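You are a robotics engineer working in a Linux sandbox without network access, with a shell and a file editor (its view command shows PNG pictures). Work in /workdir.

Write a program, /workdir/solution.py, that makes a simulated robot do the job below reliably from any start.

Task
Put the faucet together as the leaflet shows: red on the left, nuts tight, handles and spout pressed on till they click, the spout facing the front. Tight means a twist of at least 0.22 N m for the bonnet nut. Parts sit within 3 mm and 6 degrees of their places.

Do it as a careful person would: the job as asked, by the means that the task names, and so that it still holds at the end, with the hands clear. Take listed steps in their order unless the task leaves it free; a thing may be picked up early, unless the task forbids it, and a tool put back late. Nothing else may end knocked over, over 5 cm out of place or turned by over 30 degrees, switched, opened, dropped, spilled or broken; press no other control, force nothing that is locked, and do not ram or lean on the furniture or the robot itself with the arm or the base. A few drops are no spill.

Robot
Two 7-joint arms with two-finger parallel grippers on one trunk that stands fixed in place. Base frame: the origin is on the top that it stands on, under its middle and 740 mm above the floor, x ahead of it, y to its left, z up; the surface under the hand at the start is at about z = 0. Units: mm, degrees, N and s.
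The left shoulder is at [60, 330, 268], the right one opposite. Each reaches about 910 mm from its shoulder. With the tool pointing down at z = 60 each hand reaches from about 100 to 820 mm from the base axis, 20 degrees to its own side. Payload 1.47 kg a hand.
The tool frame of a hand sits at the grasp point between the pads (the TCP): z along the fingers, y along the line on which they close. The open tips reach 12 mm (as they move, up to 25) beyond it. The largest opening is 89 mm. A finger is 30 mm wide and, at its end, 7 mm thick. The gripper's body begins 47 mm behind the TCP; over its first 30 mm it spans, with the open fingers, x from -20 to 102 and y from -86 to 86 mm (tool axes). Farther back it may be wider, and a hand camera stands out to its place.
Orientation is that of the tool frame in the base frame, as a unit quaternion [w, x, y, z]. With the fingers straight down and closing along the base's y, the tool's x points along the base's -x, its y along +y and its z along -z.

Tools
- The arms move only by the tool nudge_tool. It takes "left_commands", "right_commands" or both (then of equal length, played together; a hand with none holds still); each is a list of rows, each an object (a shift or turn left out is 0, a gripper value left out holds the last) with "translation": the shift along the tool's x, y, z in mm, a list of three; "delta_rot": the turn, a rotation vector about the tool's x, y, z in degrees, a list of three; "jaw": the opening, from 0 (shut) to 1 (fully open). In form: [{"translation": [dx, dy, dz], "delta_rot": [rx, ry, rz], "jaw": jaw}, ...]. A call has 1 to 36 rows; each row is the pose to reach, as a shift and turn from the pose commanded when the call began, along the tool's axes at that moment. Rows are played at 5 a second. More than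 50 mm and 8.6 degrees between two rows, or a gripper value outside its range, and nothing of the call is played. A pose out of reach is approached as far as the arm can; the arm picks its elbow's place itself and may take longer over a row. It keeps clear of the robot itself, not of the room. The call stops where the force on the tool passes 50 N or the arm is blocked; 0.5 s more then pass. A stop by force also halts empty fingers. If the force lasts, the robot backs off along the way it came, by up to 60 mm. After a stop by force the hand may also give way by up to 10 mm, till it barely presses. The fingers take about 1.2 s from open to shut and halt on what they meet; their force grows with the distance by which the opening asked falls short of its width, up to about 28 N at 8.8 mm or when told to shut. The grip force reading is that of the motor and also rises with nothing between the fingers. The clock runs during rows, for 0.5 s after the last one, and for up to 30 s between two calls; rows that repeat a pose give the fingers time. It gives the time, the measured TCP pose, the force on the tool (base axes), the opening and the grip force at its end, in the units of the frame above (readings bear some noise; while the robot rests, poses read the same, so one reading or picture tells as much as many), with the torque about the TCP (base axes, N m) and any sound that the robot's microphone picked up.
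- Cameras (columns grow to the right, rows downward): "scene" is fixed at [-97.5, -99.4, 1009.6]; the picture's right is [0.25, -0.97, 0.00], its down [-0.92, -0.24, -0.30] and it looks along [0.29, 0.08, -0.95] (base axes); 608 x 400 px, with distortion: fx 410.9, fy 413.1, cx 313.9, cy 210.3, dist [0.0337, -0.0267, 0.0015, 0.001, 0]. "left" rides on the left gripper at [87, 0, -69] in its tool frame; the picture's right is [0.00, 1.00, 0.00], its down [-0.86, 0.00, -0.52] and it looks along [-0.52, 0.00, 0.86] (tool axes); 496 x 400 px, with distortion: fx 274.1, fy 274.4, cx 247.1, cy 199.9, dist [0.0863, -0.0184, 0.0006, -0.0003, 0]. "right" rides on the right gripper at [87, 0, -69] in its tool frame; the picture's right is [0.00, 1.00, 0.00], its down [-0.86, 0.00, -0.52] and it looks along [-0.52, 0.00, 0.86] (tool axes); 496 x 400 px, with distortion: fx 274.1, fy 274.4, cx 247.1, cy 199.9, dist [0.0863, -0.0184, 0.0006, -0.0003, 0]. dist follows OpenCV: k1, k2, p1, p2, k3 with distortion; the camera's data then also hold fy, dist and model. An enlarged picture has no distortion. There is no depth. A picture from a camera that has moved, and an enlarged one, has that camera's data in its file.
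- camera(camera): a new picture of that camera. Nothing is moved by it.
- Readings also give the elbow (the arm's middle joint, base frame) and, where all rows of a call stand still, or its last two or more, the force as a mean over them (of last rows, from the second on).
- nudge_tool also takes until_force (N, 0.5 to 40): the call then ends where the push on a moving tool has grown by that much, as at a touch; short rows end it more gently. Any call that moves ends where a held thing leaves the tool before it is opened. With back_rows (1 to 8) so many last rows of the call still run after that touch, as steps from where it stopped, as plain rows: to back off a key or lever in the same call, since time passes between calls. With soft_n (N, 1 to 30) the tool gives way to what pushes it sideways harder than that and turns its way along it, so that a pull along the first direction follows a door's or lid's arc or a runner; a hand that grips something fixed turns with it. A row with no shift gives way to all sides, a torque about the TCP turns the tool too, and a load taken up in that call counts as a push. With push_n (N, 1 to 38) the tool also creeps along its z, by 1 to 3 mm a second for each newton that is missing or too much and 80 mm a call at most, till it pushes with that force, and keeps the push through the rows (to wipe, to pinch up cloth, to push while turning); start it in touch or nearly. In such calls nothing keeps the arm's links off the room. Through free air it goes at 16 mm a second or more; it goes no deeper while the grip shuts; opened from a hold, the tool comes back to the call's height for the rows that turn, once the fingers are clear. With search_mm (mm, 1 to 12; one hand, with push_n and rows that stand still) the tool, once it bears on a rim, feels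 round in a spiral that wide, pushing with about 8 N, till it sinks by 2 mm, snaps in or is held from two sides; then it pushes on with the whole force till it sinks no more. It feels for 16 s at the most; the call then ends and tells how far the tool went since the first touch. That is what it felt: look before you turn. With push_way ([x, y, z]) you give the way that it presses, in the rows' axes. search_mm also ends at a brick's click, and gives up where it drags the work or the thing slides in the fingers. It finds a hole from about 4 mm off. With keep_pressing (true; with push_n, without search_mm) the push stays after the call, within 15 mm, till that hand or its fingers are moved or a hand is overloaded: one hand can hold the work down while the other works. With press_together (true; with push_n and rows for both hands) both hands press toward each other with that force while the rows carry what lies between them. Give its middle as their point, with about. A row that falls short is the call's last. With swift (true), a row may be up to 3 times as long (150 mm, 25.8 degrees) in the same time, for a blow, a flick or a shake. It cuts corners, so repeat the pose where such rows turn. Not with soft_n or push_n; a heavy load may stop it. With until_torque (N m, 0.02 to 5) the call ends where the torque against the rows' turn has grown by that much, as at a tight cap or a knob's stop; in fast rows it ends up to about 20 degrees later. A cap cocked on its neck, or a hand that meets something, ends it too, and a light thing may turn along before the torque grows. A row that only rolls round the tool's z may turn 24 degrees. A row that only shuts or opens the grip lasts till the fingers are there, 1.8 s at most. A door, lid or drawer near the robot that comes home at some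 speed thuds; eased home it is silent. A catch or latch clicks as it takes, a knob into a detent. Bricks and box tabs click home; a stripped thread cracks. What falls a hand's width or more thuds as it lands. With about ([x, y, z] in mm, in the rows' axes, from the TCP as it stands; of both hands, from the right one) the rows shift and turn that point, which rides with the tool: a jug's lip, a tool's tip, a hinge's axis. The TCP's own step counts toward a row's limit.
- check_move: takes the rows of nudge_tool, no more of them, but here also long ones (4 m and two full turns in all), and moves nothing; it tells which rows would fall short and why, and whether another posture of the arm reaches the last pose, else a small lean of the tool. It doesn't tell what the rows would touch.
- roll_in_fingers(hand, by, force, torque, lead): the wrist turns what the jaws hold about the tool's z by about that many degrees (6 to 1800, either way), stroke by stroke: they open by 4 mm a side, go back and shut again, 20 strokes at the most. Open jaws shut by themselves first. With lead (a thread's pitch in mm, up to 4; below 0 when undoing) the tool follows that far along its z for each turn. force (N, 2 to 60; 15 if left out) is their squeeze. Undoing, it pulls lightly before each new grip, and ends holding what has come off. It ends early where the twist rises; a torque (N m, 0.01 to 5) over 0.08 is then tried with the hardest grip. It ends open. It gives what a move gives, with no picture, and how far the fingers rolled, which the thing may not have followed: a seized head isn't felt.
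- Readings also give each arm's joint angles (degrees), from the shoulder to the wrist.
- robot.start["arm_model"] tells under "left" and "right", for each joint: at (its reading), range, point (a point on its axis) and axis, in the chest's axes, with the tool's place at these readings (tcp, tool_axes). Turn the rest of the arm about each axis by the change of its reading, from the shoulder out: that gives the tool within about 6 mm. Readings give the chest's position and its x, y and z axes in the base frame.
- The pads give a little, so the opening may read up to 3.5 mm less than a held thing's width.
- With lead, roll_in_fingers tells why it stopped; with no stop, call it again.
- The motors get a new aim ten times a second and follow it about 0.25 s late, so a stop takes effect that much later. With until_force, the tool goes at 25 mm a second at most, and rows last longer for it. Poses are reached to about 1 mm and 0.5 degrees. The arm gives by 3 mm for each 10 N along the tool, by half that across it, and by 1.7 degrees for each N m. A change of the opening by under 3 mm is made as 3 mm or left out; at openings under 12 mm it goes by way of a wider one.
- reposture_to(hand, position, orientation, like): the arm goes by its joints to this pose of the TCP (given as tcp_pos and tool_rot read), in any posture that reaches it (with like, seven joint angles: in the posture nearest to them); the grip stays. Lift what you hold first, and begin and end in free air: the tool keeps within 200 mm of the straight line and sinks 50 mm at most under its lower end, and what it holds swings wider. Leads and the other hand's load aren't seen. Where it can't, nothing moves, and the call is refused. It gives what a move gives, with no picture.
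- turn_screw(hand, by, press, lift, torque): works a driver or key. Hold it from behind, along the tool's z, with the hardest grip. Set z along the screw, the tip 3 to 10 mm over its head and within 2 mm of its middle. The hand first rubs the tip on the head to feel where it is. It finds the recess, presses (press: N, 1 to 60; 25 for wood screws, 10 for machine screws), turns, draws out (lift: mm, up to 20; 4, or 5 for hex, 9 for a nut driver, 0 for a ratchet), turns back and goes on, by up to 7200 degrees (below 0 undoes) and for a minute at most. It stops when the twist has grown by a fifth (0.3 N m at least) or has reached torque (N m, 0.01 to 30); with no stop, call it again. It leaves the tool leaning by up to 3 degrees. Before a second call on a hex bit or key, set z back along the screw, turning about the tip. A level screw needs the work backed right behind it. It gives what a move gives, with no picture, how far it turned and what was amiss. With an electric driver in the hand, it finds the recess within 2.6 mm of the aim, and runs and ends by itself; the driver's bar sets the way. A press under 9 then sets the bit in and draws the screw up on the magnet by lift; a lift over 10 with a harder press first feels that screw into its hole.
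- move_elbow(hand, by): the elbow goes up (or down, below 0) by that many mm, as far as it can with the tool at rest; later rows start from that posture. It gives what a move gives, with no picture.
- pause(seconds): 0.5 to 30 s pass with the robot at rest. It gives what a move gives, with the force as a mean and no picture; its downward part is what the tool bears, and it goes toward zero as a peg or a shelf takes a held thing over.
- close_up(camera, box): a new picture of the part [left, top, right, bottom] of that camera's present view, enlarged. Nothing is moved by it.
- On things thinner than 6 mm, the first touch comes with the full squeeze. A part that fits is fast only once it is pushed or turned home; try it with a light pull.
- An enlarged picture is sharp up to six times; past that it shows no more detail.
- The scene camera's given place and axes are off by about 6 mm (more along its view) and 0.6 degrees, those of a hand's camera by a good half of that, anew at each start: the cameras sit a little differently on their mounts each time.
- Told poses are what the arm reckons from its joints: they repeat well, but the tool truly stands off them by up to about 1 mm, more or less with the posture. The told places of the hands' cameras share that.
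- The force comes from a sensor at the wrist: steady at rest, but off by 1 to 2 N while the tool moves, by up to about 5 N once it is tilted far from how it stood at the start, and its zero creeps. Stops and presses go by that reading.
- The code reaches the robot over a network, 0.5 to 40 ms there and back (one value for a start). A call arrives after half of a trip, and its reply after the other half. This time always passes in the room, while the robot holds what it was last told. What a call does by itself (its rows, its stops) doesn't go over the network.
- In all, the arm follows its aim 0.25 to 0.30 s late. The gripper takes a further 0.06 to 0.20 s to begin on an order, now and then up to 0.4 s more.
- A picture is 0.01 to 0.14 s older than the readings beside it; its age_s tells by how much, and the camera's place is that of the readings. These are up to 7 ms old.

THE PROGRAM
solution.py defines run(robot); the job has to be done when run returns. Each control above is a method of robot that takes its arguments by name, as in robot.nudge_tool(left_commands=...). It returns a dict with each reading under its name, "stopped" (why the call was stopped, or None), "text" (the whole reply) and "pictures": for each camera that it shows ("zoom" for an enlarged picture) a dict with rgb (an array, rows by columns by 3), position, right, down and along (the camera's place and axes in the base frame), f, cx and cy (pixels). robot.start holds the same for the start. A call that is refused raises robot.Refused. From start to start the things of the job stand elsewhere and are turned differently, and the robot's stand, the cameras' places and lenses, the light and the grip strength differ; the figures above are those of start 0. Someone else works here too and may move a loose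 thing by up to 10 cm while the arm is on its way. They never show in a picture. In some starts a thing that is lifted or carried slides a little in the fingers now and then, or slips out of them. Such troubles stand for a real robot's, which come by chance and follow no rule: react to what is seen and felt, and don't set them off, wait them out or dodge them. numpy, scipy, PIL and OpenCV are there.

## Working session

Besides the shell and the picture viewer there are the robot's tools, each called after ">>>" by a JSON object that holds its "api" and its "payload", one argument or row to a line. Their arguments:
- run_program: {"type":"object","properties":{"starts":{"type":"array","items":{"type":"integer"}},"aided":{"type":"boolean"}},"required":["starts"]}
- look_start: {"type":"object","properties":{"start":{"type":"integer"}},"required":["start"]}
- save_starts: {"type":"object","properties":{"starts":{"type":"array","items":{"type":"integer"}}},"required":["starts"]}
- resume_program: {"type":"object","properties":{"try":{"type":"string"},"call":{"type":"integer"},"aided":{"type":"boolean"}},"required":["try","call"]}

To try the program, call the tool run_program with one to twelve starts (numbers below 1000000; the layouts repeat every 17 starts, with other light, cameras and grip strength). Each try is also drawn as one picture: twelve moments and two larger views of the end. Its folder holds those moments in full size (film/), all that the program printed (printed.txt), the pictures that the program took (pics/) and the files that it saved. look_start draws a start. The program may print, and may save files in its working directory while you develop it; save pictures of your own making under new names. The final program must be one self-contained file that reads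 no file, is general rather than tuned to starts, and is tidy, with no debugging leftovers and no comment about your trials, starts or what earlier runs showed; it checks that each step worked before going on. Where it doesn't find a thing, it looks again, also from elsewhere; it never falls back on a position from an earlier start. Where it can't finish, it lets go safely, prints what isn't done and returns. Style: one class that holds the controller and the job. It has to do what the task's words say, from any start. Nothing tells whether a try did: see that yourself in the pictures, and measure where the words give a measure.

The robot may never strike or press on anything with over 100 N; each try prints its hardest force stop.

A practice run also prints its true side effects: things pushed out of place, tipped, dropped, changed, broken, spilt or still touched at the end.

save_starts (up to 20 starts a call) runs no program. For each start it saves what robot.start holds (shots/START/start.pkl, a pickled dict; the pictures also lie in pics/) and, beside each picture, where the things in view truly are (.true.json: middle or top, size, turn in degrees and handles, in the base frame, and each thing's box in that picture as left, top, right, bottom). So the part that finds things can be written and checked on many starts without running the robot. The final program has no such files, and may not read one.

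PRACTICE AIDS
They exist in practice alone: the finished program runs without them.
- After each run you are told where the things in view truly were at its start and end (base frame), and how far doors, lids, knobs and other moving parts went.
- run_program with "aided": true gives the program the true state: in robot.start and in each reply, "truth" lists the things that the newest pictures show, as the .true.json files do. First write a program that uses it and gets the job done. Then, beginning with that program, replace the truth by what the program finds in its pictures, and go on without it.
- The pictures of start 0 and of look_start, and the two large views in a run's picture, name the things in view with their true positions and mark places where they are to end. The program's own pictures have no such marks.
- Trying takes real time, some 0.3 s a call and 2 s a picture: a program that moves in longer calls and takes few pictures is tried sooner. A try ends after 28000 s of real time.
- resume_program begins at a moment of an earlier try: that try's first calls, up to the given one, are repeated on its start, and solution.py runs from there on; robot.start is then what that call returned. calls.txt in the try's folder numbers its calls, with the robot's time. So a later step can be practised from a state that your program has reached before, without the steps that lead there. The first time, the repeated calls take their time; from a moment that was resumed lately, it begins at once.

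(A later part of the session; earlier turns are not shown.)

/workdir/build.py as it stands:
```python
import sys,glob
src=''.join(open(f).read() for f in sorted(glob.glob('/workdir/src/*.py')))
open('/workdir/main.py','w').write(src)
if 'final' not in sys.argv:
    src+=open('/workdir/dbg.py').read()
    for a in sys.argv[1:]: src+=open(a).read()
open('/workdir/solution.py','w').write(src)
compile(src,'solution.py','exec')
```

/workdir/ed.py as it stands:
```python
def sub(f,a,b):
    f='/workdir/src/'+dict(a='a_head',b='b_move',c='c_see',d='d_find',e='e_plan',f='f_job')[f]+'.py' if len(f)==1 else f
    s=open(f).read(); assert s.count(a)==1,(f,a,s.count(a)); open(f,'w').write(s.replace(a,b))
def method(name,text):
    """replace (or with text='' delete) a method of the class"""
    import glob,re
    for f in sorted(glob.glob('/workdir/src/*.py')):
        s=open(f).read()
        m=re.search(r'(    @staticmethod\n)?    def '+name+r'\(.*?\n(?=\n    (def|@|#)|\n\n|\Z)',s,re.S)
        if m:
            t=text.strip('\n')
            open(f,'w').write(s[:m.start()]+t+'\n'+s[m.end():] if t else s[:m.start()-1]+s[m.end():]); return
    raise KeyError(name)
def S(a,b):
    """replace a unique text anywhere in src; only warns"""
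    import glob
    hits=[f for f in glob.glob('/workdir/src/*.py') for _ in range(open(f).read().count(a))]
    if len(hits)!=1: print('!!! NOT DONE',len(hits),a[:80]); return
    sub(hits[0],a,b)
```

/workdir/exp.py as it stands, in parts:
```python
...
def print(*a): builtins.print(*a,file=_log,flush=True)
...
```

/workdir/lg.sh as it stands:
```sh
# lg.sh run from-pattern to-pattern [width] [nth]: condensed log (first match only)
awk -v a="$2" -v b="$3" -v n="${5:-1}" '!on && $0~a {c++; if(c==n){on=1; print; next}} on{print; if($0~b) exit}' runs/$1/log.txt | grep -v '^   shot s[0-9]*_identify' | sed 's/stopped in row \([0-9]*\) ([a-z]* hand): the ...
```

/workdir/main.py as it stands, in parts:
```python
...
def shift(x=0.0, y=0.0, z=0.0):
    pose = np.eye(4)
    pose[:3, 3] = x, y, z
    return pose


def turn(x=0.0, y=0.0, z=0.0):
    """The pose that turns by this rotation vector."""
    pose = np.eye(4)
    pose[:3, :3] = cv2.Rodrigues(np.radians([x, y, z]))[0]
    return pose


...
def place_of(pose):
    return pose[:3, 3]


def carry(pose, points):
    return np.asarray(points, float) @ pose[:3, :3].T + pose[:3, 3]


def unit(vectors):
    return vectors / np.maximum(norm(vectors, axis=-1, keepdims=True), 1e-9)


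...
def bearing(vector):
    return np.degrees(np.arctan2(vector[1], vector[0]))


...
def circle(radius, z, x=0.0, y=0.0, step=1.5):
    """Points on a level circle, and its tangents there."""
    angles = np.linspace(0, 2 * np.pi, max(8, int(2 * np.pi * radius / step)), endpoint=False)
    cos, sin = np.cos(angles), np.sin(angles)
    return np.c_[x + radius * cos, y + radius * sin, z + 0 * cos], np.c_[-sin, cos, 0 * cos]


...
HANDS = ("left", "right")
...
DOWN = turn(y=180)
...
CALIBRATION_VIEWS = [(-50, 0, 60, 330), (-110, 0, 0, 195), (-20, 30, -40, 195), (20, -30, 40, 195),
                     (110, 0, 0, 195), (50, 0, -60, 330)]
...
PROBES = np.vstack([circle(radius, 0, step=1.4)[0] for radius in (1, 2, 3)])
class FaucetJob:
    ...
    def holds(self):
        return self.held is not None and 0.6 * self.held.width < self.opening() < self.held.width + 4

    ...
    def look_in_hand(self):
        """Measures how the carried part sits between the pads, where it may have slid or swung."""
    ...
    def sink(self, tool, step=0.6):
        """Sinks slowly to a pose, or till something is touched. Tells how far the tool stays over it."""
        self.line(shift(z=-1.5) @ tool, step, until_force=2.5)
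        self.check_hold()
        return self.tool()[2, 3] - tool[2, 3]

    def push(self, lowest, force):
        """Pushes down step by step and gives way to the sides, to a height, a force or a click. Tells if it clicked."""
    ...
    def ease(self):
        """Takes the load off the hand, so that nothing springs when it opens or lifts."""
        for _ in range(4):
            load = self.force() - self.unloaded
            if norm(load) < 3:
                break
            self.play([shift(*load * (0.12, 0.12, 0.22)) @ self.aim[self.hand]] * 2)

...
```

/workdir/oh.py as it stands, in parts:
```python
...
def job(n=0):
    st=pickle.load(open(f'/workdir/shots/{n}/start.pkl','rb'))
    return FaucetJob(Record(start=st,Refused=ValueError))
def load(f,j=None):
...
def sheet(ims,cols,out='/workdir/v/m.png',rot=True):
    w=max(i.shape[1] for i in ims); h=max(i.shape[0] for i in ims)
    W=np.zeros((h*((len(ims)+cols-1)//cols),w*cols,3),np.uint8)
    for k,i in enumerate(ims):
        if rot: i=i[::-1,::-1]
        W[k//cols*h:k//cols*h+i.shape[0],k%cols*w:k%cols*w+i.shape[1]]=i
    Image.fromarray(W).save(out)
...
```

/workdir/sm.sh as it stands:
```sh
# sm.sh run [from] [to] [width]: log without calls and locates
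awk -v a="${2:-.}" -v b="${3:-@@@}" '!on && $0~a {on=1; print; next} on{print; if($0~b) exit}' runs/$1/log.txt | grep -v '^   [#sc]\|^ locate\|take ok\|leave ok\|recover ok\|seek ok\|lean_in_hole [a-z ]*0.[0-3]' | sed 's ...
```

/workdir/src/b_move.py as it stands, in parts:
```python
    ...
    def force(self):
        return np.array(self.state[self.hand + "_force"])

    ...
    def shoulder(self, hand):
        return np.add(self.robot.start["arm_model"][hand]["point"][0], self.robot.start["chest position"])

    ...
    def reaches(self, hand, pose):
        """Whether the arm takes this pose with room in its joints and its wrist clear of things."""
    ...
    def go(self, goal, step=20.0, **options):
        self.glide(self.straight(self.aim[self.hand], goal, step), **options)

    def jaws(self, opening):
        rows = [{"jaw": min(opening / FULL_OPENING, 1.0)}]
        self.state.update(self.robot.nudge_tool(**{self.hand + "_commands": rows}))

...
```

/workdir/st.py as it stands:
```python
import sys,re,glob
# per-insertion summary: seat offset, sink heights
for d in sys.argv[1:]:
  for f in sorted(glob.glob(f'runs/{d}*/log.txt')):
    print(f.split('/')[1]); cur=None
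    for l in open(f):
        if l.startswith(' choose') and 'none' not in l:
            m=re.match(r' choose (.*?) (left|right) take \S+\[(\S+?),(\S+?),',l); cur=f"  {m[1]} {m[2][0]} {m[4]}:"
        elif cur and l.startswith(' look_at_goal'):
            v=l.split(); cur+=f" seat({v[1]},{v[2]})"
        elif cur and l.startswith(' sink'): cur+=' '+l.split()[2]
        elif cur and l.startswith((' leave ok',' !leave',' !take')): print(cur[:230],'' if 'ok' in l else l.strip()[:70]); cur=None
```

```bash
cd /workdir && sh lg.sh 026_start13 'choose cold bonnet' 'tighten ok' 200 | sed -n '8,40p'; echo ...; sh sm.sh 026_start13 'choose cold bonnet' 'tighten ok' 200 | tail -8; sh sm.sh 026_start13 'choose cold cart' 'install ok' 200;  ls runs/026_start13 | grep 'cold_bonnet.*png'
```

```text
   #544 973.1 l nudge10 {'until_force': 6} [292.0,-66.6,27.4][-0.0,-0.2,105.1] F[-0.1,0.2,-0.2] o56.0 g0.1  
   #545 974.7 l nudge1  [292.0,-66.7,27.5][0.0,0.0,105.1] F[-0.1,0.2,-0.3] o33.2 g28.2  
   shot s154_held_shots
 look_at_grip cold bonnet nut [0.7,0.2,-27.5][0.0,0.0,-105.0]
 take ok
   #547 977.2 l nudge9  [291.6,-67.1,69.5][0.0,0.0,105.1] F[0.0,-0.1,-0.8] o33.2 g27.6  
   #549 979.9 l nudge10  [320.2,49.0,179.3][-0.3,0.0,135.0] F[-0.1,0.1,-0.9] o33.2 g27.8  
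   shot s155_held_shots
 look_in_hand cold bonnet nut [0.8,0.2,-27.6][0.1,-0.0,-105.0] 0.84[0.7,0.2,-27.5][0.0,0.0,-105.0] 0.84[0.8,0.2,-27.6][0.1,-0.0,-105.0] 0.83[1.3,0.1,-27.9][0.4,0.0,-105.0]
   shot s156_look_at_goal_cold_bonnet_nut
 look_at_goal -0.30 -0.90
   #552 982.3 l nudge6  [319.9,48.6,132.9][0.3,0.4,134.9] F[0.0,0.0,-0.4] o33.2 g27.9  
   #553 990.1 l nudge36 {'until_force': 2.5} [320.0,48.0,111.7][0.3,0.4,134.9] F[0.0,-0.1,-0.6] o33.2 g28.1  
   #554 994.6 l nudge33 {'until_force': 2.5} [320.5,47.8,101.3][0.2,0.2,134.9] F[-0.1,-0.5,-0.2] o33.2 g28.0 STOP20
 sink short 7.7 off [ 0.22 -0.25]
   #555 995.6 l nudge2  [321.6,47.9,104.0][0.3,0.2,134.8] F[-1.3,0.8,-0.5] o33.2 g27.6  
   #556 997.5 l nudge20 {'until_force': 2.5} [321.4,48.0,101.6][0.2,0.2,134.9] F[0.3,-0.6,0.3] o33.2 g28.0 STOP7
 sink short 8.0 off [ 0.12 -0.05]
   #557 998.4 l nudge2  [321.5,48.3,103.6][0.2,0.2,134.9] F[0.0,-0.2,-0.8] o33.2 g28.2  
   #558 1000.3 l nudge20 {'until_force': 2.5} [321.4,48.0,101.5][0.2,0.2,134.9] F[0.2,-0.3,0.6] o33.2 g28.2 STOP6
 sink short 7.9 off [ 0.41 -0.76]
   shot s157_held_shots
 look_in_hand cold bonnet nut [0.5,-0.0,-27.8][0.3,-0.0,-105.0] 0.57[0.8,0.2,-27.6][0.1,-0.0,-105.0] 0.75[0.5,-0.0,-27.8][0.3,-0.0,-105.0] 0.75[1.1,-0.0,-28.3][0.8,0.1,-105.0]
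   #560 1001.8 l nudge2  [319.8,49.4,104.2][0.2,0.2,134.9] F[-0.1,-0.2,-1.0] o33.2 g27.3  
   #561 1003.8 l nudge20 {'until_force': 2.5} [320.1,49.4,101.4][0.2,0.2,134.9] F[-0.2,0.2,-0.1] o33.2 g28.0 STOP7
 sink short 7.6 off [0.26 0.12]
   #562 1004.8 l nudge2  [319.0,48.8,103.8][-0.2,0.2,135.0] F[-0.2,0.1,-0.8] o33.2 g28.5  
   #563 1006.9 l nudge20 {'until_force': 2.5} [319.0,48.8,101.4][-0.2,0.2,135.0] F[-0.1,0.1,0.3] o33.2 g28.1 STOP8
 sink short 7.6 off [-0.13 -0.19]
   #564 1008.3 l nudge2  [319.1,48.4,104.0][0.0,0.3,134.6] F[0.2,-0.2,-0.4] o33.2 g27.7  
   #565 1010.0 l nudge20 {'until_force': 2.5} [318.7,48.1,101.6][-0.1,0.3,134.6] F[0.1,-0.1,-0.1] o33.2 g27.6 STOP6
 sink short 7.8 off [-0.14 -0.18]
   shot s158_held_shots
...
 look_in_hand cold bonnet nut [1,0.3,-27.8][0.6,-0,-105] 0.75 0.79 0.79 (1.5s)
 sink short 1.6 off [ 0.06 -0.02] (12.4s)
 choose cold bonnet nut left take [480,484,27.3][0,-0,-162] 0.0 o56 leave [319.9,49.4,93.3][0,-0,134.8] 1.3 o56 drop 0 (21.1s)
 look_at_grip cold bonnet nut [-0.1,0.1,-27][0,0,-90] (0.8s)
 look_in_hand cold bonnet nut [0.6,-0,-27.2][-0.1,-0.2,-90] 0.80 0.85 0.85 (1.1s)
 look_at_goal 0.00 -0.60 (1.4s)
 sink short 1.3 off [0.12 0.32] (18.4s)
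 tighten ok (122.7s)
 choose cold cartridge left take [73.7,211.1,57.9][-0,-38,105] 7.8 o32.8 leave [326.3,43.8,102.4][0,-38,134.9] 7.6 o32.8 drop 0 (14.7s)
 look_at_grip cold cartridge [-28.6,-0,-50.8][-37,-9.2,-101.9] (1.0s)
 !leave: a move ended early: ROW8 the held thing left the tool
 !install: a move ended early: ROW8 the held thing left the tool
 fallen_pose cold cartridge [126. 104.  16.] 0.78 [115.2,133.1,8.6][-50,78.2,-116.3] (13.3s)
 choose cold cartridge left take [141.3,90.6,38.9][17.4,-31,103.1] 5.6 o32.5 leave [476.4,-149.2,53.1][0,50,165] 14.4 o32.5 drop 0 (20.1s)
 look_in_hand cold cartridge [25.2,0.8,-53.4][15.1,48.5,-159.9] 0.43 0.62 0.46 (1.2s)
 sink short 0.8 off [ 0.53 -0.27] (9.8s)
 stand_up ok (57.5s)
 fallen_pose cold cartridge [ 500.47 -154.33   28.  ] 0.81 [500.5,-154.7,-0][-0,0,4.8] (16.2s)
 choose cold cartridge right take [500.5,-154.7,53.6][0,0,-160.2] 0.0 o32.8 leave [319.9,49.4,98.1][0,-0,-120.2] 1.2 o32.8 drop 0 (29.5s)
 look_at_grip cold cartridge [0.4,-0.1,-53.4][0,0,165] (0.8s)
 look_in_hand cold cartridge [-0,0.2,-52.9][-0.3,-0.3,165] 0.63 0.68 0.68 (1.0s)
 look_at_goal 0.15 -0.15 (1.0s)
 sink short 17.1 off [-0.23  0.2 ] (4.0s)
 look_in_hand cold cartridge [0.2,0.7,-52.5][-0.3,-0.1,165] 0.30 0.46 0.43 (1.2s)
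 measure cold cartridge [-0.2,-0.3,0.2][0,0,-0] (10.3s)
 install ok (297.5s)
s153_look_again_cold_bonnet_nut.png
s156_look_at_goal_cold_bonnet_nut.png
s169_look_again_cold_bonnet_nut.png
s172_look_at_goal_cold_bonnet_nut.png
s173_measure_cold_bonnet_nut.png
s174_measure_cold_bonnet_nut.png
```

```bash
cd /workdir && sh lg.sh 026_start13 'choose cold bonnet' 'tighten ok' 150 | grep '^   #' | awk '{print}' | sed -n '6,90p' | sed "s/{'until_force': 2.5}/S/; s/ o33.*STOP/ STOP/; s/ o33.*//" | cut -c1-110
```

```text
   #547 977.2 l nudge9  [291.6,-67.1,69.5][0.0,0.0,105.1] F[0.0,-0.1,-0.8]
   #549 979.9 l nudge10  [320.2,49.0,179.3][-0.3,0.0,135.0] F[-0.1,0.1,-0.9]
   #552 982.3 l nudge6  [319.9,48.6,132.9][0.3,0.4,134.9] F[0.0,0.0,-0.4]
   #553 990.1 l nudge36 S [320.0,48.0,111.7][0.3,0.4,134.9] F[0.0,-0.1,-0.6]
   #554 994.6 l nudge33 S [320.5,47.8,101.3][0.2,0.2,134.9] F[-0.1,-0.5,-0.2] STOP20
   #555 995.6 l nudge2  [321.6,47.9,104.0][0.3,0.2,134.8] F[-1.3,0.8,-0.5]
   #556 997.5 l nudge20 S [321.4,48.0,101.6][0.2,0.2,134.9] F[0.3,-0.6,0.3] STOP7
   #557 998.4 l nudge2  [321.5,48.3,103.6][0.2,0.2,134.9] F[0.0,-0.2,-0.8]
   #558 1000.3 l nudge20 S [321.4,48.0,101.5][0.2,0.2,134.9] F[0.2,-0.3,0.6] STOP6
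   #560 1001.8 l nudge2  [319.8,49.4,104.2][0.2,0.2,134.9] F[-0.1,-0.2,-1.0]
   #561 1003.8 l nudge20 S [320.1,49.4,101.4][0.2,0.2,134.9] F[-0.2,0.2,-0.1] STOP7
   #562 1004.8 l nudge2  [319.0,48.8,103.8][-0.2,0.2,135.0] F[-0.2,0.1,-0.8]
   #563 1006.9 l nudge20 S [319.0,48.8,101.4][-0.2,0.2,135.0] F[-0.1,0.1,0.3] STOP8
   #564 1008.3 l nudge2  [319.1,48.4,104.0][0.0,0.3,134.6] F[0.2,-0.2,-0.4]
   #565 1010.0 l nudge20 S [318.7,48.1,101.6][-0.1,0.3,134.6] F[0.1,-0.1,-0.1] STOP6
   #567 1011.3 l nudge2  [319.6,47.3,103.3][0.0,0.3,134.6] F[-0.2,0.1,-0.4]
   #568 1013.1 l nudge20 S [319.6,47.5,101.6][-0.1,0.3,134.6] F[-0.2,0.4,0.1] STOP6
   #569 1014.1 l nudge2  [320.5,47.3,104.6][-0.0,-0.3,134.6] F[-0.3,0.6,-0.9]
   #570 1016.2 l nudge21 S [320.7,47.2,101.1][-0.0,-0.3,134.6] F[-0.3,0.1,-0.2] STOP8
   #571 1017.1 l nudge2  [321.0,48.2,103.6][0.3,-0.0,134.8] F[-0.1,0.3,-0.6]
   #572 1019.2 l nudge20 S [321.0,48.0,101.3][0.3,-0.0,134.8] F[0.0,0.1,-0.1] STOP8
   #574 1020.6 l nudge2  [321.6,48.6,103.8][0.2,0.4,134.8] F[-0.6,-0.2,-0.9]
   #575 1022.6 l nudge20 S [321.5,48.6,101.5][0.2,0.4,134.8] F[-0.1,0.1,0.1] STOP7
   #576 1023.5 l nudge2  [321.1,49.6,103.9][0.2,0.4,134.8] F[-0.5,-0.4,-0.7]
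   #577 1025.4 l nudge20 S [321.2,49.6,101.3][0.2,0.4,134.8] F[0.0,0.1,0.0] STOP7
   #578 1026.4 l nudge2  [320.3,50.2,103.5][0.2,0.4,134.8] F[0.3,-1.0,-0.6]
   #579 1028.5 l nudge20 S [320.2,50.0,101.2][0.2,0.4,134.8] F[0.0,-0.9,-0.2] STOP8
   #581 1029.9 l nudge2  [318.8,49.6,103.4][0.2,0.4,134.8] F[0.1,-0.1,-0.7]
   #582 1032.0 l nudge20 S [319.0,49.3,101.4][0.2,0.4,134.8] F[-0.4,-0.3,0.3] STOP8
   #583 1033.0 l nudge2  [318.2,48.4,104.1][0.1,0.6,134.8] F[0.5,0.4,-0.7]
   #584 1035.0 l nudge21 S [318.5,48.3,101.4][0.2,0.4,134.8] F[-0.3,-0.2,0.2] STOP7
   #585 1036.0 l nudge2  [318.8,47.1,103.4][0.1,0.4,134.8] F[0.5,1.0,-1.0]
   #586 1038.0 l nudge20 S [318.8,46.9,101.8][0.2,0.4,134.8] F[0.0,-0.2,0.0] STOP7
   #588 1039.5 l nudge2  [320.1,46.7,103.8][0.1,0.4,134.8] F[-0.8,1.4,-1.0]
   #589 1041.3 l nudge21 S [320.0,46.6,101.9][0.1,0.6,134.8] F[-0.1,0.2,-0.1] STOP7
   #590 1042.3 l nudge2  [321.5,47.1,104.3][0.7,0.4,134.8] F[-1.5,0.7,-1.1]
   #591 1044.1 l nudge21 S [321.6,47.2,102.0][0.7,0.5,134.8] F[-0.6,0.3,0.0] STOP6
   #592 1045.1 l nudge2  [322.1,48.5,104.1][0.2,0.7,135.2] F[-2.3,0.1,-1.7]
   #593 1046.2 l nudge21 S [322.2,48.0,104.5][0.3,0.7,135.1] F[-0.8,0.1,-0.5] STOP3
   #595 1047.7 l nudge2  [322.4,49.1,107.1][0.3,0.7,135.1] F[-2.2,-0.3,-1.2]
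   #596 1049.0 l nudge25 S [322.4,49.3,106.7][0.3,0.7,135.1] F[-1.3,0.1,-0.7] STOP4
   #597 1049.9 l nudge2  [322.1,50.3,108.9][0.4,0.2,134.6] F[-0.8,-1.6,-0.7]
   #598 1053.2 l nudge28 S [321.9,50.3,102.0][0.3,0.2,134.6] F[0.1,-0.7,0.1] STOP14
   #599 1054.2 l nudge2  [320.7,51.0,104.3][0.3,0.2,134.6] F[-0.1,-0.7,-0.8]
   #600 1056.2 l nudge21 S [321.0,50.8,101.9][0.3,0.2,134.6] F[0.0,0.1,0.1] STOP7
   #602 1057.7 l nudge2  [319.3,51.0,104.2][0.3,0.7,135.1] F[0.7,-1.4,-0.4]
   #603 1059.4 l nudge21 S [319.3,50.8,101.8][0.3,0.7,135.1] F[0.2,-0.6,0.1] STOP6
   #604 1060.4 l nudge2  [317.9,50.7,104.5][0.2,0.8,135.1] F[2.2,-1.1,-1.4]
   #605 1062.3 l nudge21 S [318.2,50.5,101.8][0.4,0.6,135.1] F[0.0,-0.5,0.0] STOP7
   #606 1063.3 l nudge2  [317.5,49.2,104.3][-0.3,0.7,134.7] F[2.9,0.6,-1.7]
   #607 1065.2 l nudge21 S [317.6,48.8,102.3][-0.2,0.5,134.7] F[0.9,-0.2,-0.2] STOP7
   #609 1066.8 l nudge2  [317.6,48.2,104.6][0.2,0.1,135.0] F[1.7,1.9,0.0]
   #610 1069.2 l nudge22 S [317.9,47.9,102.1][0.2,0.2,134.8] F[0.6,0.4,-0.4] STOP10
   #611 1070.2 l nudge2  [317.5,47.8,103.6][0.1,-0.1,135.0] F[2.8,3.4,-2.1]
   #612 1071.3 l nudge20 S [317.7,47.6,103.4][0.1,0.1,135.0] F[2.1,2.1,-0.1] STOP3
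   #613 1072.3 l nudge2  [318.2,47.2,105.6][0.0,-0.1,134.8] F[2.1,4.1,-1.5]
   #614 1073.4 l nudge23 S [318.4,47.0,105.1][0.0,-0.4,135.0] F[0.8,3.0,-0.2] STOP3
   #616 1074.8 l nudge2  [319.1,46.5,106.7][0.3,0.7,134.7] F[0.0,3.9,-2.3]
   #617 1075.8 l nudge24 S [319.2,46.4,106.2][0.2,0.6,134.7] F[0.1,3.7,-0.1] STOP2
   #618 1076.8 l nudge2  [321.0,46.1,107.2][0.4,0.3,134.7] F[-2.1,4.7,-1.9]
   #619 1078.0 l nudge27 S [320.9,46.2,106.3][0.2,0.3,134.7] F[-2.8,3.9,0.2] STOP3
   #620 1078.9 l nudge2  [321.2,46.4,107.6][0.5,0.6,134.7] F[-4.1,3.0,-1.7]
   #621 1080.1 l nudge26 S [321.0,46.2,107.5][0.5,0.6,134.7] F[-0.9,-0.1,-0.8] STOP3
   #623 1083.1 l nudge10  [321.2,46.6,167.7][0.5,0.6,134.7] F[0.1,0.0,-0.7]
   #624 1086.4 l nudge9  [321.3,46.0,210.1][0.5,0.6,134.7] F[0.0,0.0,-1.0]
   #626 1092.1 l nudge25  [480.0,484.9,113.6][0.2,0.9,-147.0] F[0.0,-0.3,-0.8]
   #628 1094.7 l nudge8  [480.5,484.7,48.0][0.3,0.5,-147.0] F[0.1,0.1,-0.5]
   #629 1102.4 l nudge36 S [480.4,484.7,27.5][0.3,0.6,-147.0] F[-0.1,0.2,-0.4]
   #630 1103.4 l nudge4 S [480.5,484.7,27.5][0.3,0.6,-147.0] F[0.0,-0.1,0.0] STOP2
   #631 1104.5 l nudge1  [480.4,484.7,27.5][0.3,0.6,-147.0] F[-0.1,-0.1,-0.2] o56.0 g0.0  
   #632 1106.9 l nudge9  [480.0,484.5,77.9][0.3,0.6,-147.0] F[0.1,-0.1,-0.7] o56.0 g0.0  
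   #637 1117.2 l nudge5  [478.8,484.0,71.4][0.1,-0.1,-161.9] F[-0.1,-0.1,-0.3] o88.7 g0.1  
   #640 1118.8 l nudge1  [478.9,484.0,71.6][0.1,-0.0,-161.9] F[-0.2,-0.1,-0.4] o56.0 g0.0  
   #641 1119.8 l nudge2  [480.3,484.1,72.4][0.1,-0.0,-161.9] F[-0.2,0.0,-0.4] o56.0 g0.1  
   #642 1122.3 l nudge10 {'until_force': 6} [480.0,485.3,27.0][0.1,-0.1,-161.9] F[0.2,-0.2,-0.4] o56.0 g0.1  
   #643 1123.7 l nudge1  [480.0,485.1,27.0][0.1,-0.1,-161.9] F[0.0,-0.4,-0.2] o34.0 g28.2  
   #645 1126.1 l nudge8  [480.5,485.5,68.6][0.1,-0.1,-161.9] F[-0.2,0.1,-0.5] o34.0 g27.7  
   #647 1132.0 l nudge26  [319.9,50.1,178.3][0.2,-0.2,134.8] F[0.0,0.0,-0.9] o34.0 g27.9  
   #650 1134.5 l nudge6  [320.4,48.5,132.4][0.2,-0.2,134.8] F[-0.3,0.0,-0.9] o34.0 g27.9  
   #651 1142.2 l nudge36 S [320.5,48.3,110.5][0.2,-0.2,134.9] F[-0.2,-0.2,-0.6] o34.0 g28.2  
   #652 1149.0 l nudge33 S [320.5,48.7,94.5][0.2,-0.2,134.9] F[-0.3,-0.1,-0.2] o34.0 g27.4 STOP31
   #653 1150.4 l nudge1  [320.5,48.7,94.5][0.2,-0.2,134.9] F[-0.3,0.2,-0.5] o56.0 g0.1  
   #654 1152.7 l nudge9  [320.8,48.8,144.6][0.2,-0.2,134.9] F[-0.3,-0.1,-0.5] o56.0 g0.0  
   #656 1156.9 l nudge15  [320.3,48.8,139.4][-0.2,0.3,-135.1] F[0.1,-0.1,-0.6] o46.0 g0.0  
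   #657 1159.5 l nudge10 {'until_force': 6} [319.1,49.6,94.2][0.1,0.1,-135.2] F[-0.6,0.1,-0.2] o46.0 g0.1  
```

```bash
cd /workdir && python3 st.py 026 2>&1 | head -120 | cut -c1-170
```

```text
026_start10
  hot cartridge r -0.0: seat(-0.15,0.15) 20.7 
  cold cartridge r -0.0: seat(0.30,-0.45) 19.4 
  hot bonnet nut r -0.0: seat(0.00,-0.30) -0.6 
  cold bonnet nut r -0.0: seat(0.30,-0.75) -0.2 
  hot trim bell l -14.0: seat(-0.30,0.45) 30.6 30.7 30.5 6.1 6.2 6.3 6.4 6.3 -0.5 
  cold trim bell l -0.0: !take: it is no longer where it was
  cold trim bell r -0.0: seat(0.30,-0.90) -0.1 
  spout collar r -0.0: seat(0.15,-0.30) -1.2 
  hot handle r -0.0: seat(0.00,-0.60) 0.5 
  cold handle r 0.0: seat(0.15,-0.90) 0.6 
  spout r 0.7: seat(-0.45,-0.60) 2.1 
  lift rod l -0.3: seat(-0.30,-0.30) -1.1 
026_start11
  spout l -7.1: !take: it is no longer where it was
  spout l 5.8: !leave: a move ended early: stopped in row 6 (left hand): the held thi
  spout l 2.9: 1.9 
  spout l 44.4: seat(-0.25,-1.50) 20.3 0.3 
  hot cartridge l -0.0: seat(-0.15,0.00) 20.4 
  cold cartridge l 0.0: seat(-0.15,0.00) 21.0 
  hot bonnet nut l 14.0: seat(-0.75,0.75) -0.9 
  cold bonnet nut l -0.0: seat(-0.15,-0.15) 1.1 
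  hot trim bell r -0.0: seat(0.15,-0.45) -0.2 
  cold trim bell r 0.0: !leave: a move ended early: stopped in row 13 (right hand): the held t
  cold trim bell r -0.0: seat(0.45,-0.60) -0.2 
  spout collar r -26.0: seat(0.45,-0.75) -1.6 
  hot handle r -0.0: seat(0.00,-0.15) 12.0 0.6 
  cold handle r -0.0: seat(0.45,-0.60) 3.2 3.5 5.0 1.6 
  spout l 0.9: seat(0.00,0.15) 1.2 
  lift rod l 0.6: seat(-0.30,0.15) -0.6 
026_start12
  hot cartridge r -0.0: seat(0.15,0.15) 18.7 
  cold cartridge r -0.0: seat(0.00,-0.30) 20.3 
  hot bonnet nut r -0.0: seat(0.30,0.00) 7.7 7.6 7.6 7.6 7.4 7.3 6.9 -0.7 
  cold bonnet nut l -0.0: seat(0.00,0.00) -1.1 
  hot trim bell l 0.0: !take: it is no longer where it was
  hot trim bell l -0.0: seat(0.00,1.20) -0.7 
  cold trim bell r -0.0: seat(0.00,-0.90) -0.5 
  spout collar l -0.0: seat(-0.15,-0.30) 10.1 10.1 -1.4 
  hot handle r -0.0: seat(0.30,-0.30) 13.7 14.1 13.1 14.1 13.2 11.0 -0.2 
  cold handle r -0.0: seat(-0.15,-0.75) 0.2 
  spout l 0.6: seat(-0.15,0.00) 1.4 
  lift rod l -1.2: seat(-0.45,0.30) -1.0 
026_start13
  spout l 55.2: seat(0.00,-0.75) 1.0 
  hot cartridge r -26.0: seat(-0.60,0.30) 20.9 
  cold cartridge l -38.0: !leave: a move ended early: stopped in row 8 (left hand): the held thi
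  cold cartridge l -31.0: 0.8 
  cold cartridge r 0.0: seat(0.15,-0.15) 17.1 
  hot bonnet nut l -0.0: seat(-0.30,-0.75) 7.5 7.7 7.7 7.6 -0.5 
  cold bonnet nut l -0.0: seat(-0.30,-0.90) 7.7 8.0 7.9 7.6 7.6 7.8 8.1 7.6 7.8 8.0 7.8 7.7 8.0 8.0 8.4 8.4 8.5 11.0 12.9 8.2 8.1 8.3 8.3 8.8 8.3 9.6 11.3 12.2 12.3 13.5 
  cold bonnet nut l -0.0: seat(0.00,-0.60) 1.3 
  hot trim bell r -0.0: seat(0.00,-0.15) 0.7 
  cold trim bell l -26.0: seat(-0.60,-0.15) 0.2 
  spout collar r -0.0: seat(0.15,-0.30) 11.1 11.0 -1.1 
  hot handle r 0.0: seat(-0.30,-0.30) 13.9 0.3 
  cold handle r 0.0: seat(0.60,-0.15) 0.7 
  spout l 0.7: seat(1.05,-1.05) 20.5 22.3 2.2 
  lift rod l -0.4: seat(0.30,-0.30) -0.7 
026_start14
  hot cartridge r -0.0: seat(0.15,0.00) 19.3 
  cold cartridge r -14.0: seat(0.15,-0.45) 18.7 
  hot bonnet nut l -0.0: seat(-0.30,0.60) 1.4 
  cold bonnet nut l -26.0: seat(-0.60,0.60) 8.1 8.0 8.1 8.4 8.1 8.0 0.1 
  hot trim bell l -0.0: seat(-0.45,0.45) -0.4 
  cold trim bell r 0.0: seat(0.30,-0.45) -0.0 
  spout collar r 0.0: seat(0.30,0.15) 10.1 10.4 10.2 10.2 10.2 10.2 -1.4 
  hot handle r -0.0: seat(0.15,-0.15) 0.1 
  cold handle r 0.0: seat(0.30,-0.15) -0.0 
  spout l 0.6: seat(-0.45,0.30) 1.6 
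  lift rod l -1.3: seat(-0.45,-0.15) -0.8 
026_start15
  hot cartridge r -0.0: seat(0.15,0.45) 19.7 
  cold cartridge r -0.0: seat(0.00,-0.30) 19.9 
  hot bonnet nut l -0.0: seat(0.30,0.45) 7.6 7.6 7.6 7.8 -0.5 
  cold bonnet nut r -26.0: seat(0.15,-0.90) -0.6 
  hot trim bell l -0.0: seat(0.15,0.75) -0.3 
  cold trim bell r -0.0: seat(0.00,-0.45) -0.7 
  spout collar l -0.0: seat(0.15,0.00) 10.1 9.5 -1.1 
  hot handle r 0.0: seat(0.00,-0.15) 12.7 12.7 13.3 9.0 0.0 
  cold handle r -0.0: seat(-0.45,-0.45) 6.7 -0.1 
  spout r 0.7: seat(0.00,0.30) 26.6 26.4 26.5 2.1 
  lift rod l -1.5: seat(0.45,-0.30) -0.4 
026_start16
  hot cartridge r -0.0: seat(0.00,-0.15) 20.4 
  cold cartridge r 14.0: seat(0.45,-0.15) 20.5 
  hot bonnet nut r -0.0: seat(-0.15,0.15) -0.4 
  cold bonnet nut l -0.0: seat(0.15,-0.45) 7.4 7.5 7.4 0.1 
  hot trim bell l -0.0: seat(0.00,0.75) 0.1 
  cold trim bell l -0.0: !leave: a move ended early: stopped in row 9 (left hand): the held thi
  cold trim bell r -28.9: 2.1 
  cold trim bell r -25.5: 2.2 
  cold trim bell r 0.0: seat(-0.45,-0.90) -0.3 
  spout collar r -0.0: !take: it is not in the fingers
  spout collar r 0.0: seat(0.00,-0.15) 9.7 10.0 10.2 9.9 9.9 10.3 -1.3 
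  hot handle r -0.0: seat(-0.15,-0.15) 0.4 
  cold handle r 0.0: seat(-0.15,-0.75) 0.3 
  spout l 0.6: seat(0.00,-0.30) 1.7 
  lift rod l -0.9: seat(0.30,0.30) -0.5 
026_start7
026_start9
  spout r 15.5: seat(-1.00,0.50) 0.2 
  hot cartridge l 32.9: 2.1 
  hot cartridge l -0.0: seat(0.60,0.30) 20.4 
  cold cartridge l -0.0: seat(-0.15,-0.15) 16.5 
  hot bonnet nut r 0.0: seat(0.00,0.00) 8.0 8.1 8.0 8.4 8.4 8.2 7.8 2.0 
  cold bonnet nut l 26.0: seat(-0.45,0.00) 8.3 -0.1 
  hot trim bell l -0.0: seat(0.00,0.75) -0.2 
  cold trim bell r 0.0: seat(-0.45,-0.60) -0.0 
  spout collar r -0.0: seat(0.30,-0.15) 10.2 10.9 10.2 10.5 10.5 -1.0 
  hot handle r -0.0: seat(-0.60,0.45) 15.7 15.5 15.6 0.2 
  cold handle r 0.0: seat(-1.20,-0.30) 13.5 14.4 13.8 0.3 
  spout l 1.4: seat(-0.15,0.15) 1.8 
  lift rod l -1.6: seat(-0.30,0.00) -0.8 
```

```bash
cd /workdir && cat > e1.py <<'EOF'
from ed import *
method('feel_way_in','''
    def feel_way_in(self, goal, entry):
        """Lowers the held part to a goal. On a rim it tries all round; more finely once it is hemmed in."""
        height, level, probes = entry + 1, np.inf, [np.zeros(3)]
        for tries in range(1, 61):
            probe = probes.pop(0)
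            tool = shift(*probe) @ goal @ inv(self.held.pose)
            self.go(shift(z=height + 2.5) @ tool, 10)
            sideways = (self.force() - self.unloaded) * (1, 1, 0)
            height = self.sink(tool)
            if 1.0 < height < self.held.part.shape.snug:
                self.push(tool[2, 3] - 3, 22)
                self.ease()
                self.look_in_hand()
                height = (self.tool() @ self.held.pose - goal)[2, 3]
            if height < self.held.part.shape.slack:
                return
            if height < level - 3:
                level, goal, probes = height, shift(*probe / 2) @ goal, list(PROBES)
            elif norm(sideways) > 1.5:
                goal, probes = shift(*0.4 * unit(sideways)) @ goal, list(PROBES / 2)
            if not probes:
                break
            if tries % 3 == 0:
                self.look_in_hand()
        raise RuntimeError("it doesn't go onto its seat")
''')
S('''PROBES = np.vstack([circle(radius, 0, step=1.4)[0] for radius in (1, 2, 3)])''',
'''PROBES = np.array([carry(turn(z=137.5 * k), (0.53 * np.sqrt(k), 0, 0)) for k in range(1, 33)])  # an even spiral''')
S('''        if self.held and not self.holds():
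            self.held.part.pose, width, self.held = None, self.held.width, None
''','''        if self.held:
            self.jaws(0)
        if self.held and not self.holds():
            self.held.part.pose, width, self.held = None, self.held.width, None
''')
EOF
python3 e1.py; sh sm.sh 026_start10 'choose cold trim' 'choose cold trim' 200; grep -n 'cold trim bell \[' runs/026_start10/log.txt | head -2; sh sm.sh 026_start12 'choose hot trim' 'choose hot trim' 200;  sh lg.sh 026_start16 'choose spout collar' 'choose spout collar' 200 | grep -v 'shot\|locate\|#.*o88'; ls runs/026_start16 | head -5; ls runs/026_start16 | grep -v '^s[0-9]'
```

```text
 choose cold trim bell left take [185.9,-26.4,39.6][-0,-0,105] 0.2 o63.6 leave [369.7,-0.1,83.6][0,-0,120.1] 1.2 o63.6 drop 0 (11.1s)
 !take: it is no longer where it was
 !install: it is no longer where it was
 fallen_pose cold trim bell [210.17  68.18  20.  ] 0.88 [210.4,67.9,0.3][-0.1,0.1,5.5] (3.5s)
 choose cold trim bell right take [210.4,68,39.9][0,-0,-114.5] 0.0 o63.6 leave [369.7,-0.1,83.6][0,-0,-119.9] 1.2 o63.6 drop 0 (21.2s)
120:     cold trim bell [185.9,-26.4,0.0][0.0,0.0,0.0]
484: fallen_pose cold trim bell [210.17  68.18  20.  ] 0.88 [210.4,67.9,0.3][-0.1,0.1,5.5] (3.5s)
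 choose hot trim bell left take [455.6,-137.3,39.6][0,0,135] 0.3 o63.6 leave [370.2,100.9,83.6][-0,-0,119.9] 1.4 o63.6 drop 0 (22.0s)
 !take: it is no longer where it was
 !install: it is no longer where it was
 fallen_pose hot trim bell [475.94 -48.33  20.  ] 0.91 [476.3,-48.5,0.2][0.2,-0.3,2.7] (5.6s)
 choose hot trim bell left take [476.2,-48.5,39.8][0,-0,137.7] 0.0 o63.6 leave [370.2,100.9,83.6][-0,-0,119.9] 1.4 o63.6 drop 0 (24.6s)
 choose spout collar right take [399.9,-350.5,38.8][0.0,-0.0,180.0] 0.5 o56.4 leave [363.1,49.6,82.8][0.0,-0.0,-105.1] 1.3 o56.4 drop 13
   #547 1093.3 r nudge1  [399.6,-349.9,83.0][-0.1,0.0,-179.8] F[0.8,0.5,1.2] o55.9 g0.0  
   #548 1094.3 r nudge2  [400.2,-353.0,83.0][-0.1,0.0,-179.8] F[0.5,0.1,0.9] o55.9 g0.0  
   #549 1096.7 r nudge9 {'until_force': 6} [399.8,-353.2,38.5][-0.1,-0.1,-179.8] F[0.4,0.1,1.0] o55.9 g0.2  
   #550 1098.5 r nudge1  [399.7,-353.2,38.5][-0.1,-0.0,179.9] F[0.7,0.3,1.0] o0.0 g21.2  
 !take: it is not in the fingers
 !install: it is not in the fingers
   #551 1100.1 r nudge1  [399.7,-353.2,38.4][-0.1,-0.0,179.9] F[0.6,0.3,0.9] o41.1 g0.2  
   #552 1102.7 r nudge10  [400.1,-352.7,98.7][-0.1,-0.0,179.9] F[0.1,0.4,0.9] o41.1 g0.1  
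 recover ok
 fallen_pose spout collar [ 359.56 -273.25   12.  ] 0.90 [359.7,-272.8,0.6][0.4,-0.3,3.5]
 seek ok
 choose spout collar right take [359.6,-272.9,39.4][0.0,0.0,-176.5] 1.1 o56.4 leave [363.1,49.6,82.8][0.0,-0.0,-105.1] 1.3 o56.4 drop 13
calls.txt
film.png
log.txt
printed.txt
s001_find_body.pkl
calls.txt
film.png
log.txt
printed.txt
solution.py
start.pkl
```

```bash
cd /workdir && sh lg.sh 026_start16 'choose spout collar' 'not in the fingers' 200 | head -8; f=$(ls runs/026_start16/*look_again_spout_collar.png | head -1); echo $f; python3 - <<EOF
from oh import *
import glob
j=job(16)
f="$f"; n=int(f.split('/s')[-1][:3])
a=load(f'runs/026_start16/s{n-1:03d}',j); b=load(f,j)
sheet([a.rgb,b.rgb],2)
EOF
```

```text
 choose spout collar right take [399.9,-350.5,38.8][0.0,-0.0,180.0] 0.5 o56.4 leave [363.1,49.6,82.8][0.0,-0.0,-105.1] 1.3 o56.4 drop 13
   #543 1090.7 r nudge14  [399.5,-350.1,84.1][-0.1,0.0,-179.8] F[0.3,0.4,1.1] o88.8 g0.1  
   #544 1091.5 r move_0 {'by': 150} [399.7,-350.0,84.2][-0.1,0.0,-179.8] F[0.2,0.5,1.1] o88.8 g0.0  ['right hand out of reach,approached as far as the arm can: row 1']
   shot s128_glance
   shot s129_look_again_spout_collar
 locate spout collar 0.88 [399.7,-353.2,0.0][0.0,0.0,0.0] from [399.9,-350.5,0.0][0.0,0.0,0.0]
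   #547 1093.3 r nudge1  [399.6,-349.9,83.0][-0.1,0.0,-179.8] F[0.8,0.5,1.2] o55.9 g0.0  
   #548 1094.3 r nudge2  [400.2,-353.0,83.0][-0.1,0.0,-179.8] F[0.5,0.1,0.9] o55.9 g0.0  
runs/026_start16/s129_look_again_spout_collar.png
```

View /workdir/v/m.png

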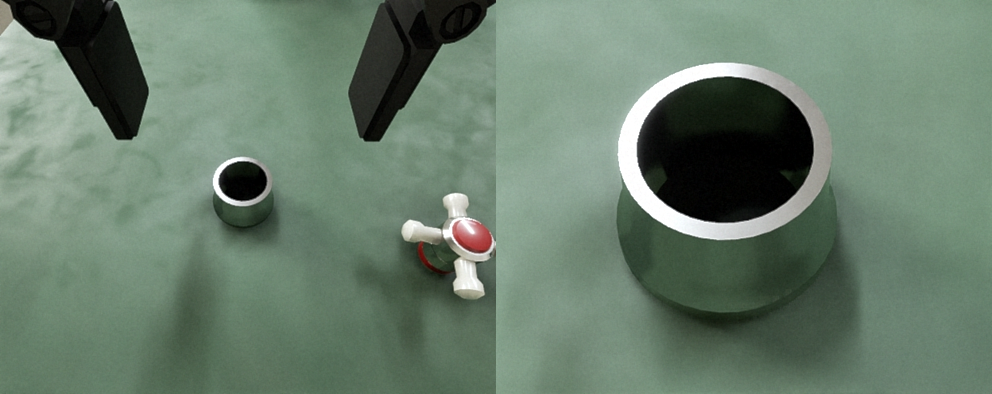

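```bash
cd /workdir && python3 build.py && python3 - <<'EOF'
from oh import *
j=job(7)
for hand in HANDS:
  for bx,by in((370,-250),(370,250),(320,-300),(400,300)):
    rough=shift(bx,by); ahead = 180 + bearing(place_of(rough) - j.shoulder(hand)); out=[]
    for yaw, x, y, z in CALIBRATION_VIEWS:
        views = [shift(*place_of(rough)) @ turn(z=ahead) @ shift(z * np.tan(np.radians(lean)), 0, z + 1.5 * lean) @ turn(y=lean) @ turn(z=yaw) @ shift(x, y) @ DOWN for lean in (0, 8, 16, 24)]
        out.append([int(j.reaches(hand,v)) for v in views])
    print(hand,bx,by,out)
EOF
```

```text
left 370 -250 [[1, 1, 1, 1], [1, 1, 1, 1], [1, 1, 1, 1], [0, 1, 1, 1], [1, 1, 1, 1], [1, 1, 1, 1]]
left 370 250 [[1, 1, 1, 1], [1, 1, 1, 1], [1, 1, 1, 1], [1, 1, 1, 1], [1, 1, 1, 1], [1, 1, 1, 1]]
left 320 -300 [[1, 1, 1, 1], [1, 1, 1, 1], [1, 1, 1, 1], [0, 1, 1, 1], [1, 1, 1, 1], [1, 1, 1, 1]]
left 400 300 [[1, 1, 1, 1], [1, 1, 1, 1], [1, 1, 1, 1], [1, 1, 1, 1], [1, 1, 1, 1], [1, 1, 1, 1]]
right 370 -250 [[1, 1, 1, 1], [1, 1, 1, 1], [1, 1, 1, 1], [1, 1, 1, 1], [1, 1, 1, 1], [1, 1, 1, 1]]
right 370 250 [[1, 1, 1, 1], [1, 1, 1, 1], [1, 1, 1, 1], [0, 1, 1, 1], [1, 1, 1, 1], [1, 1, 1, 1]]
right 320 -300 [[1, 1, 1, 1], [1, 1, 1, 0], [1, 1, 1, 0], [1, 1, 1, 1], [1, 1, 1, 0], [1, 1, 1, 1]]
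right 400 300 [[0, 1, 1, 1], [0, 1, 1, 1], [0, 1, 1, 1], [0, 0, 1, 1], [0, 1, 1, 1], [0, 1, 1, 1]]
```

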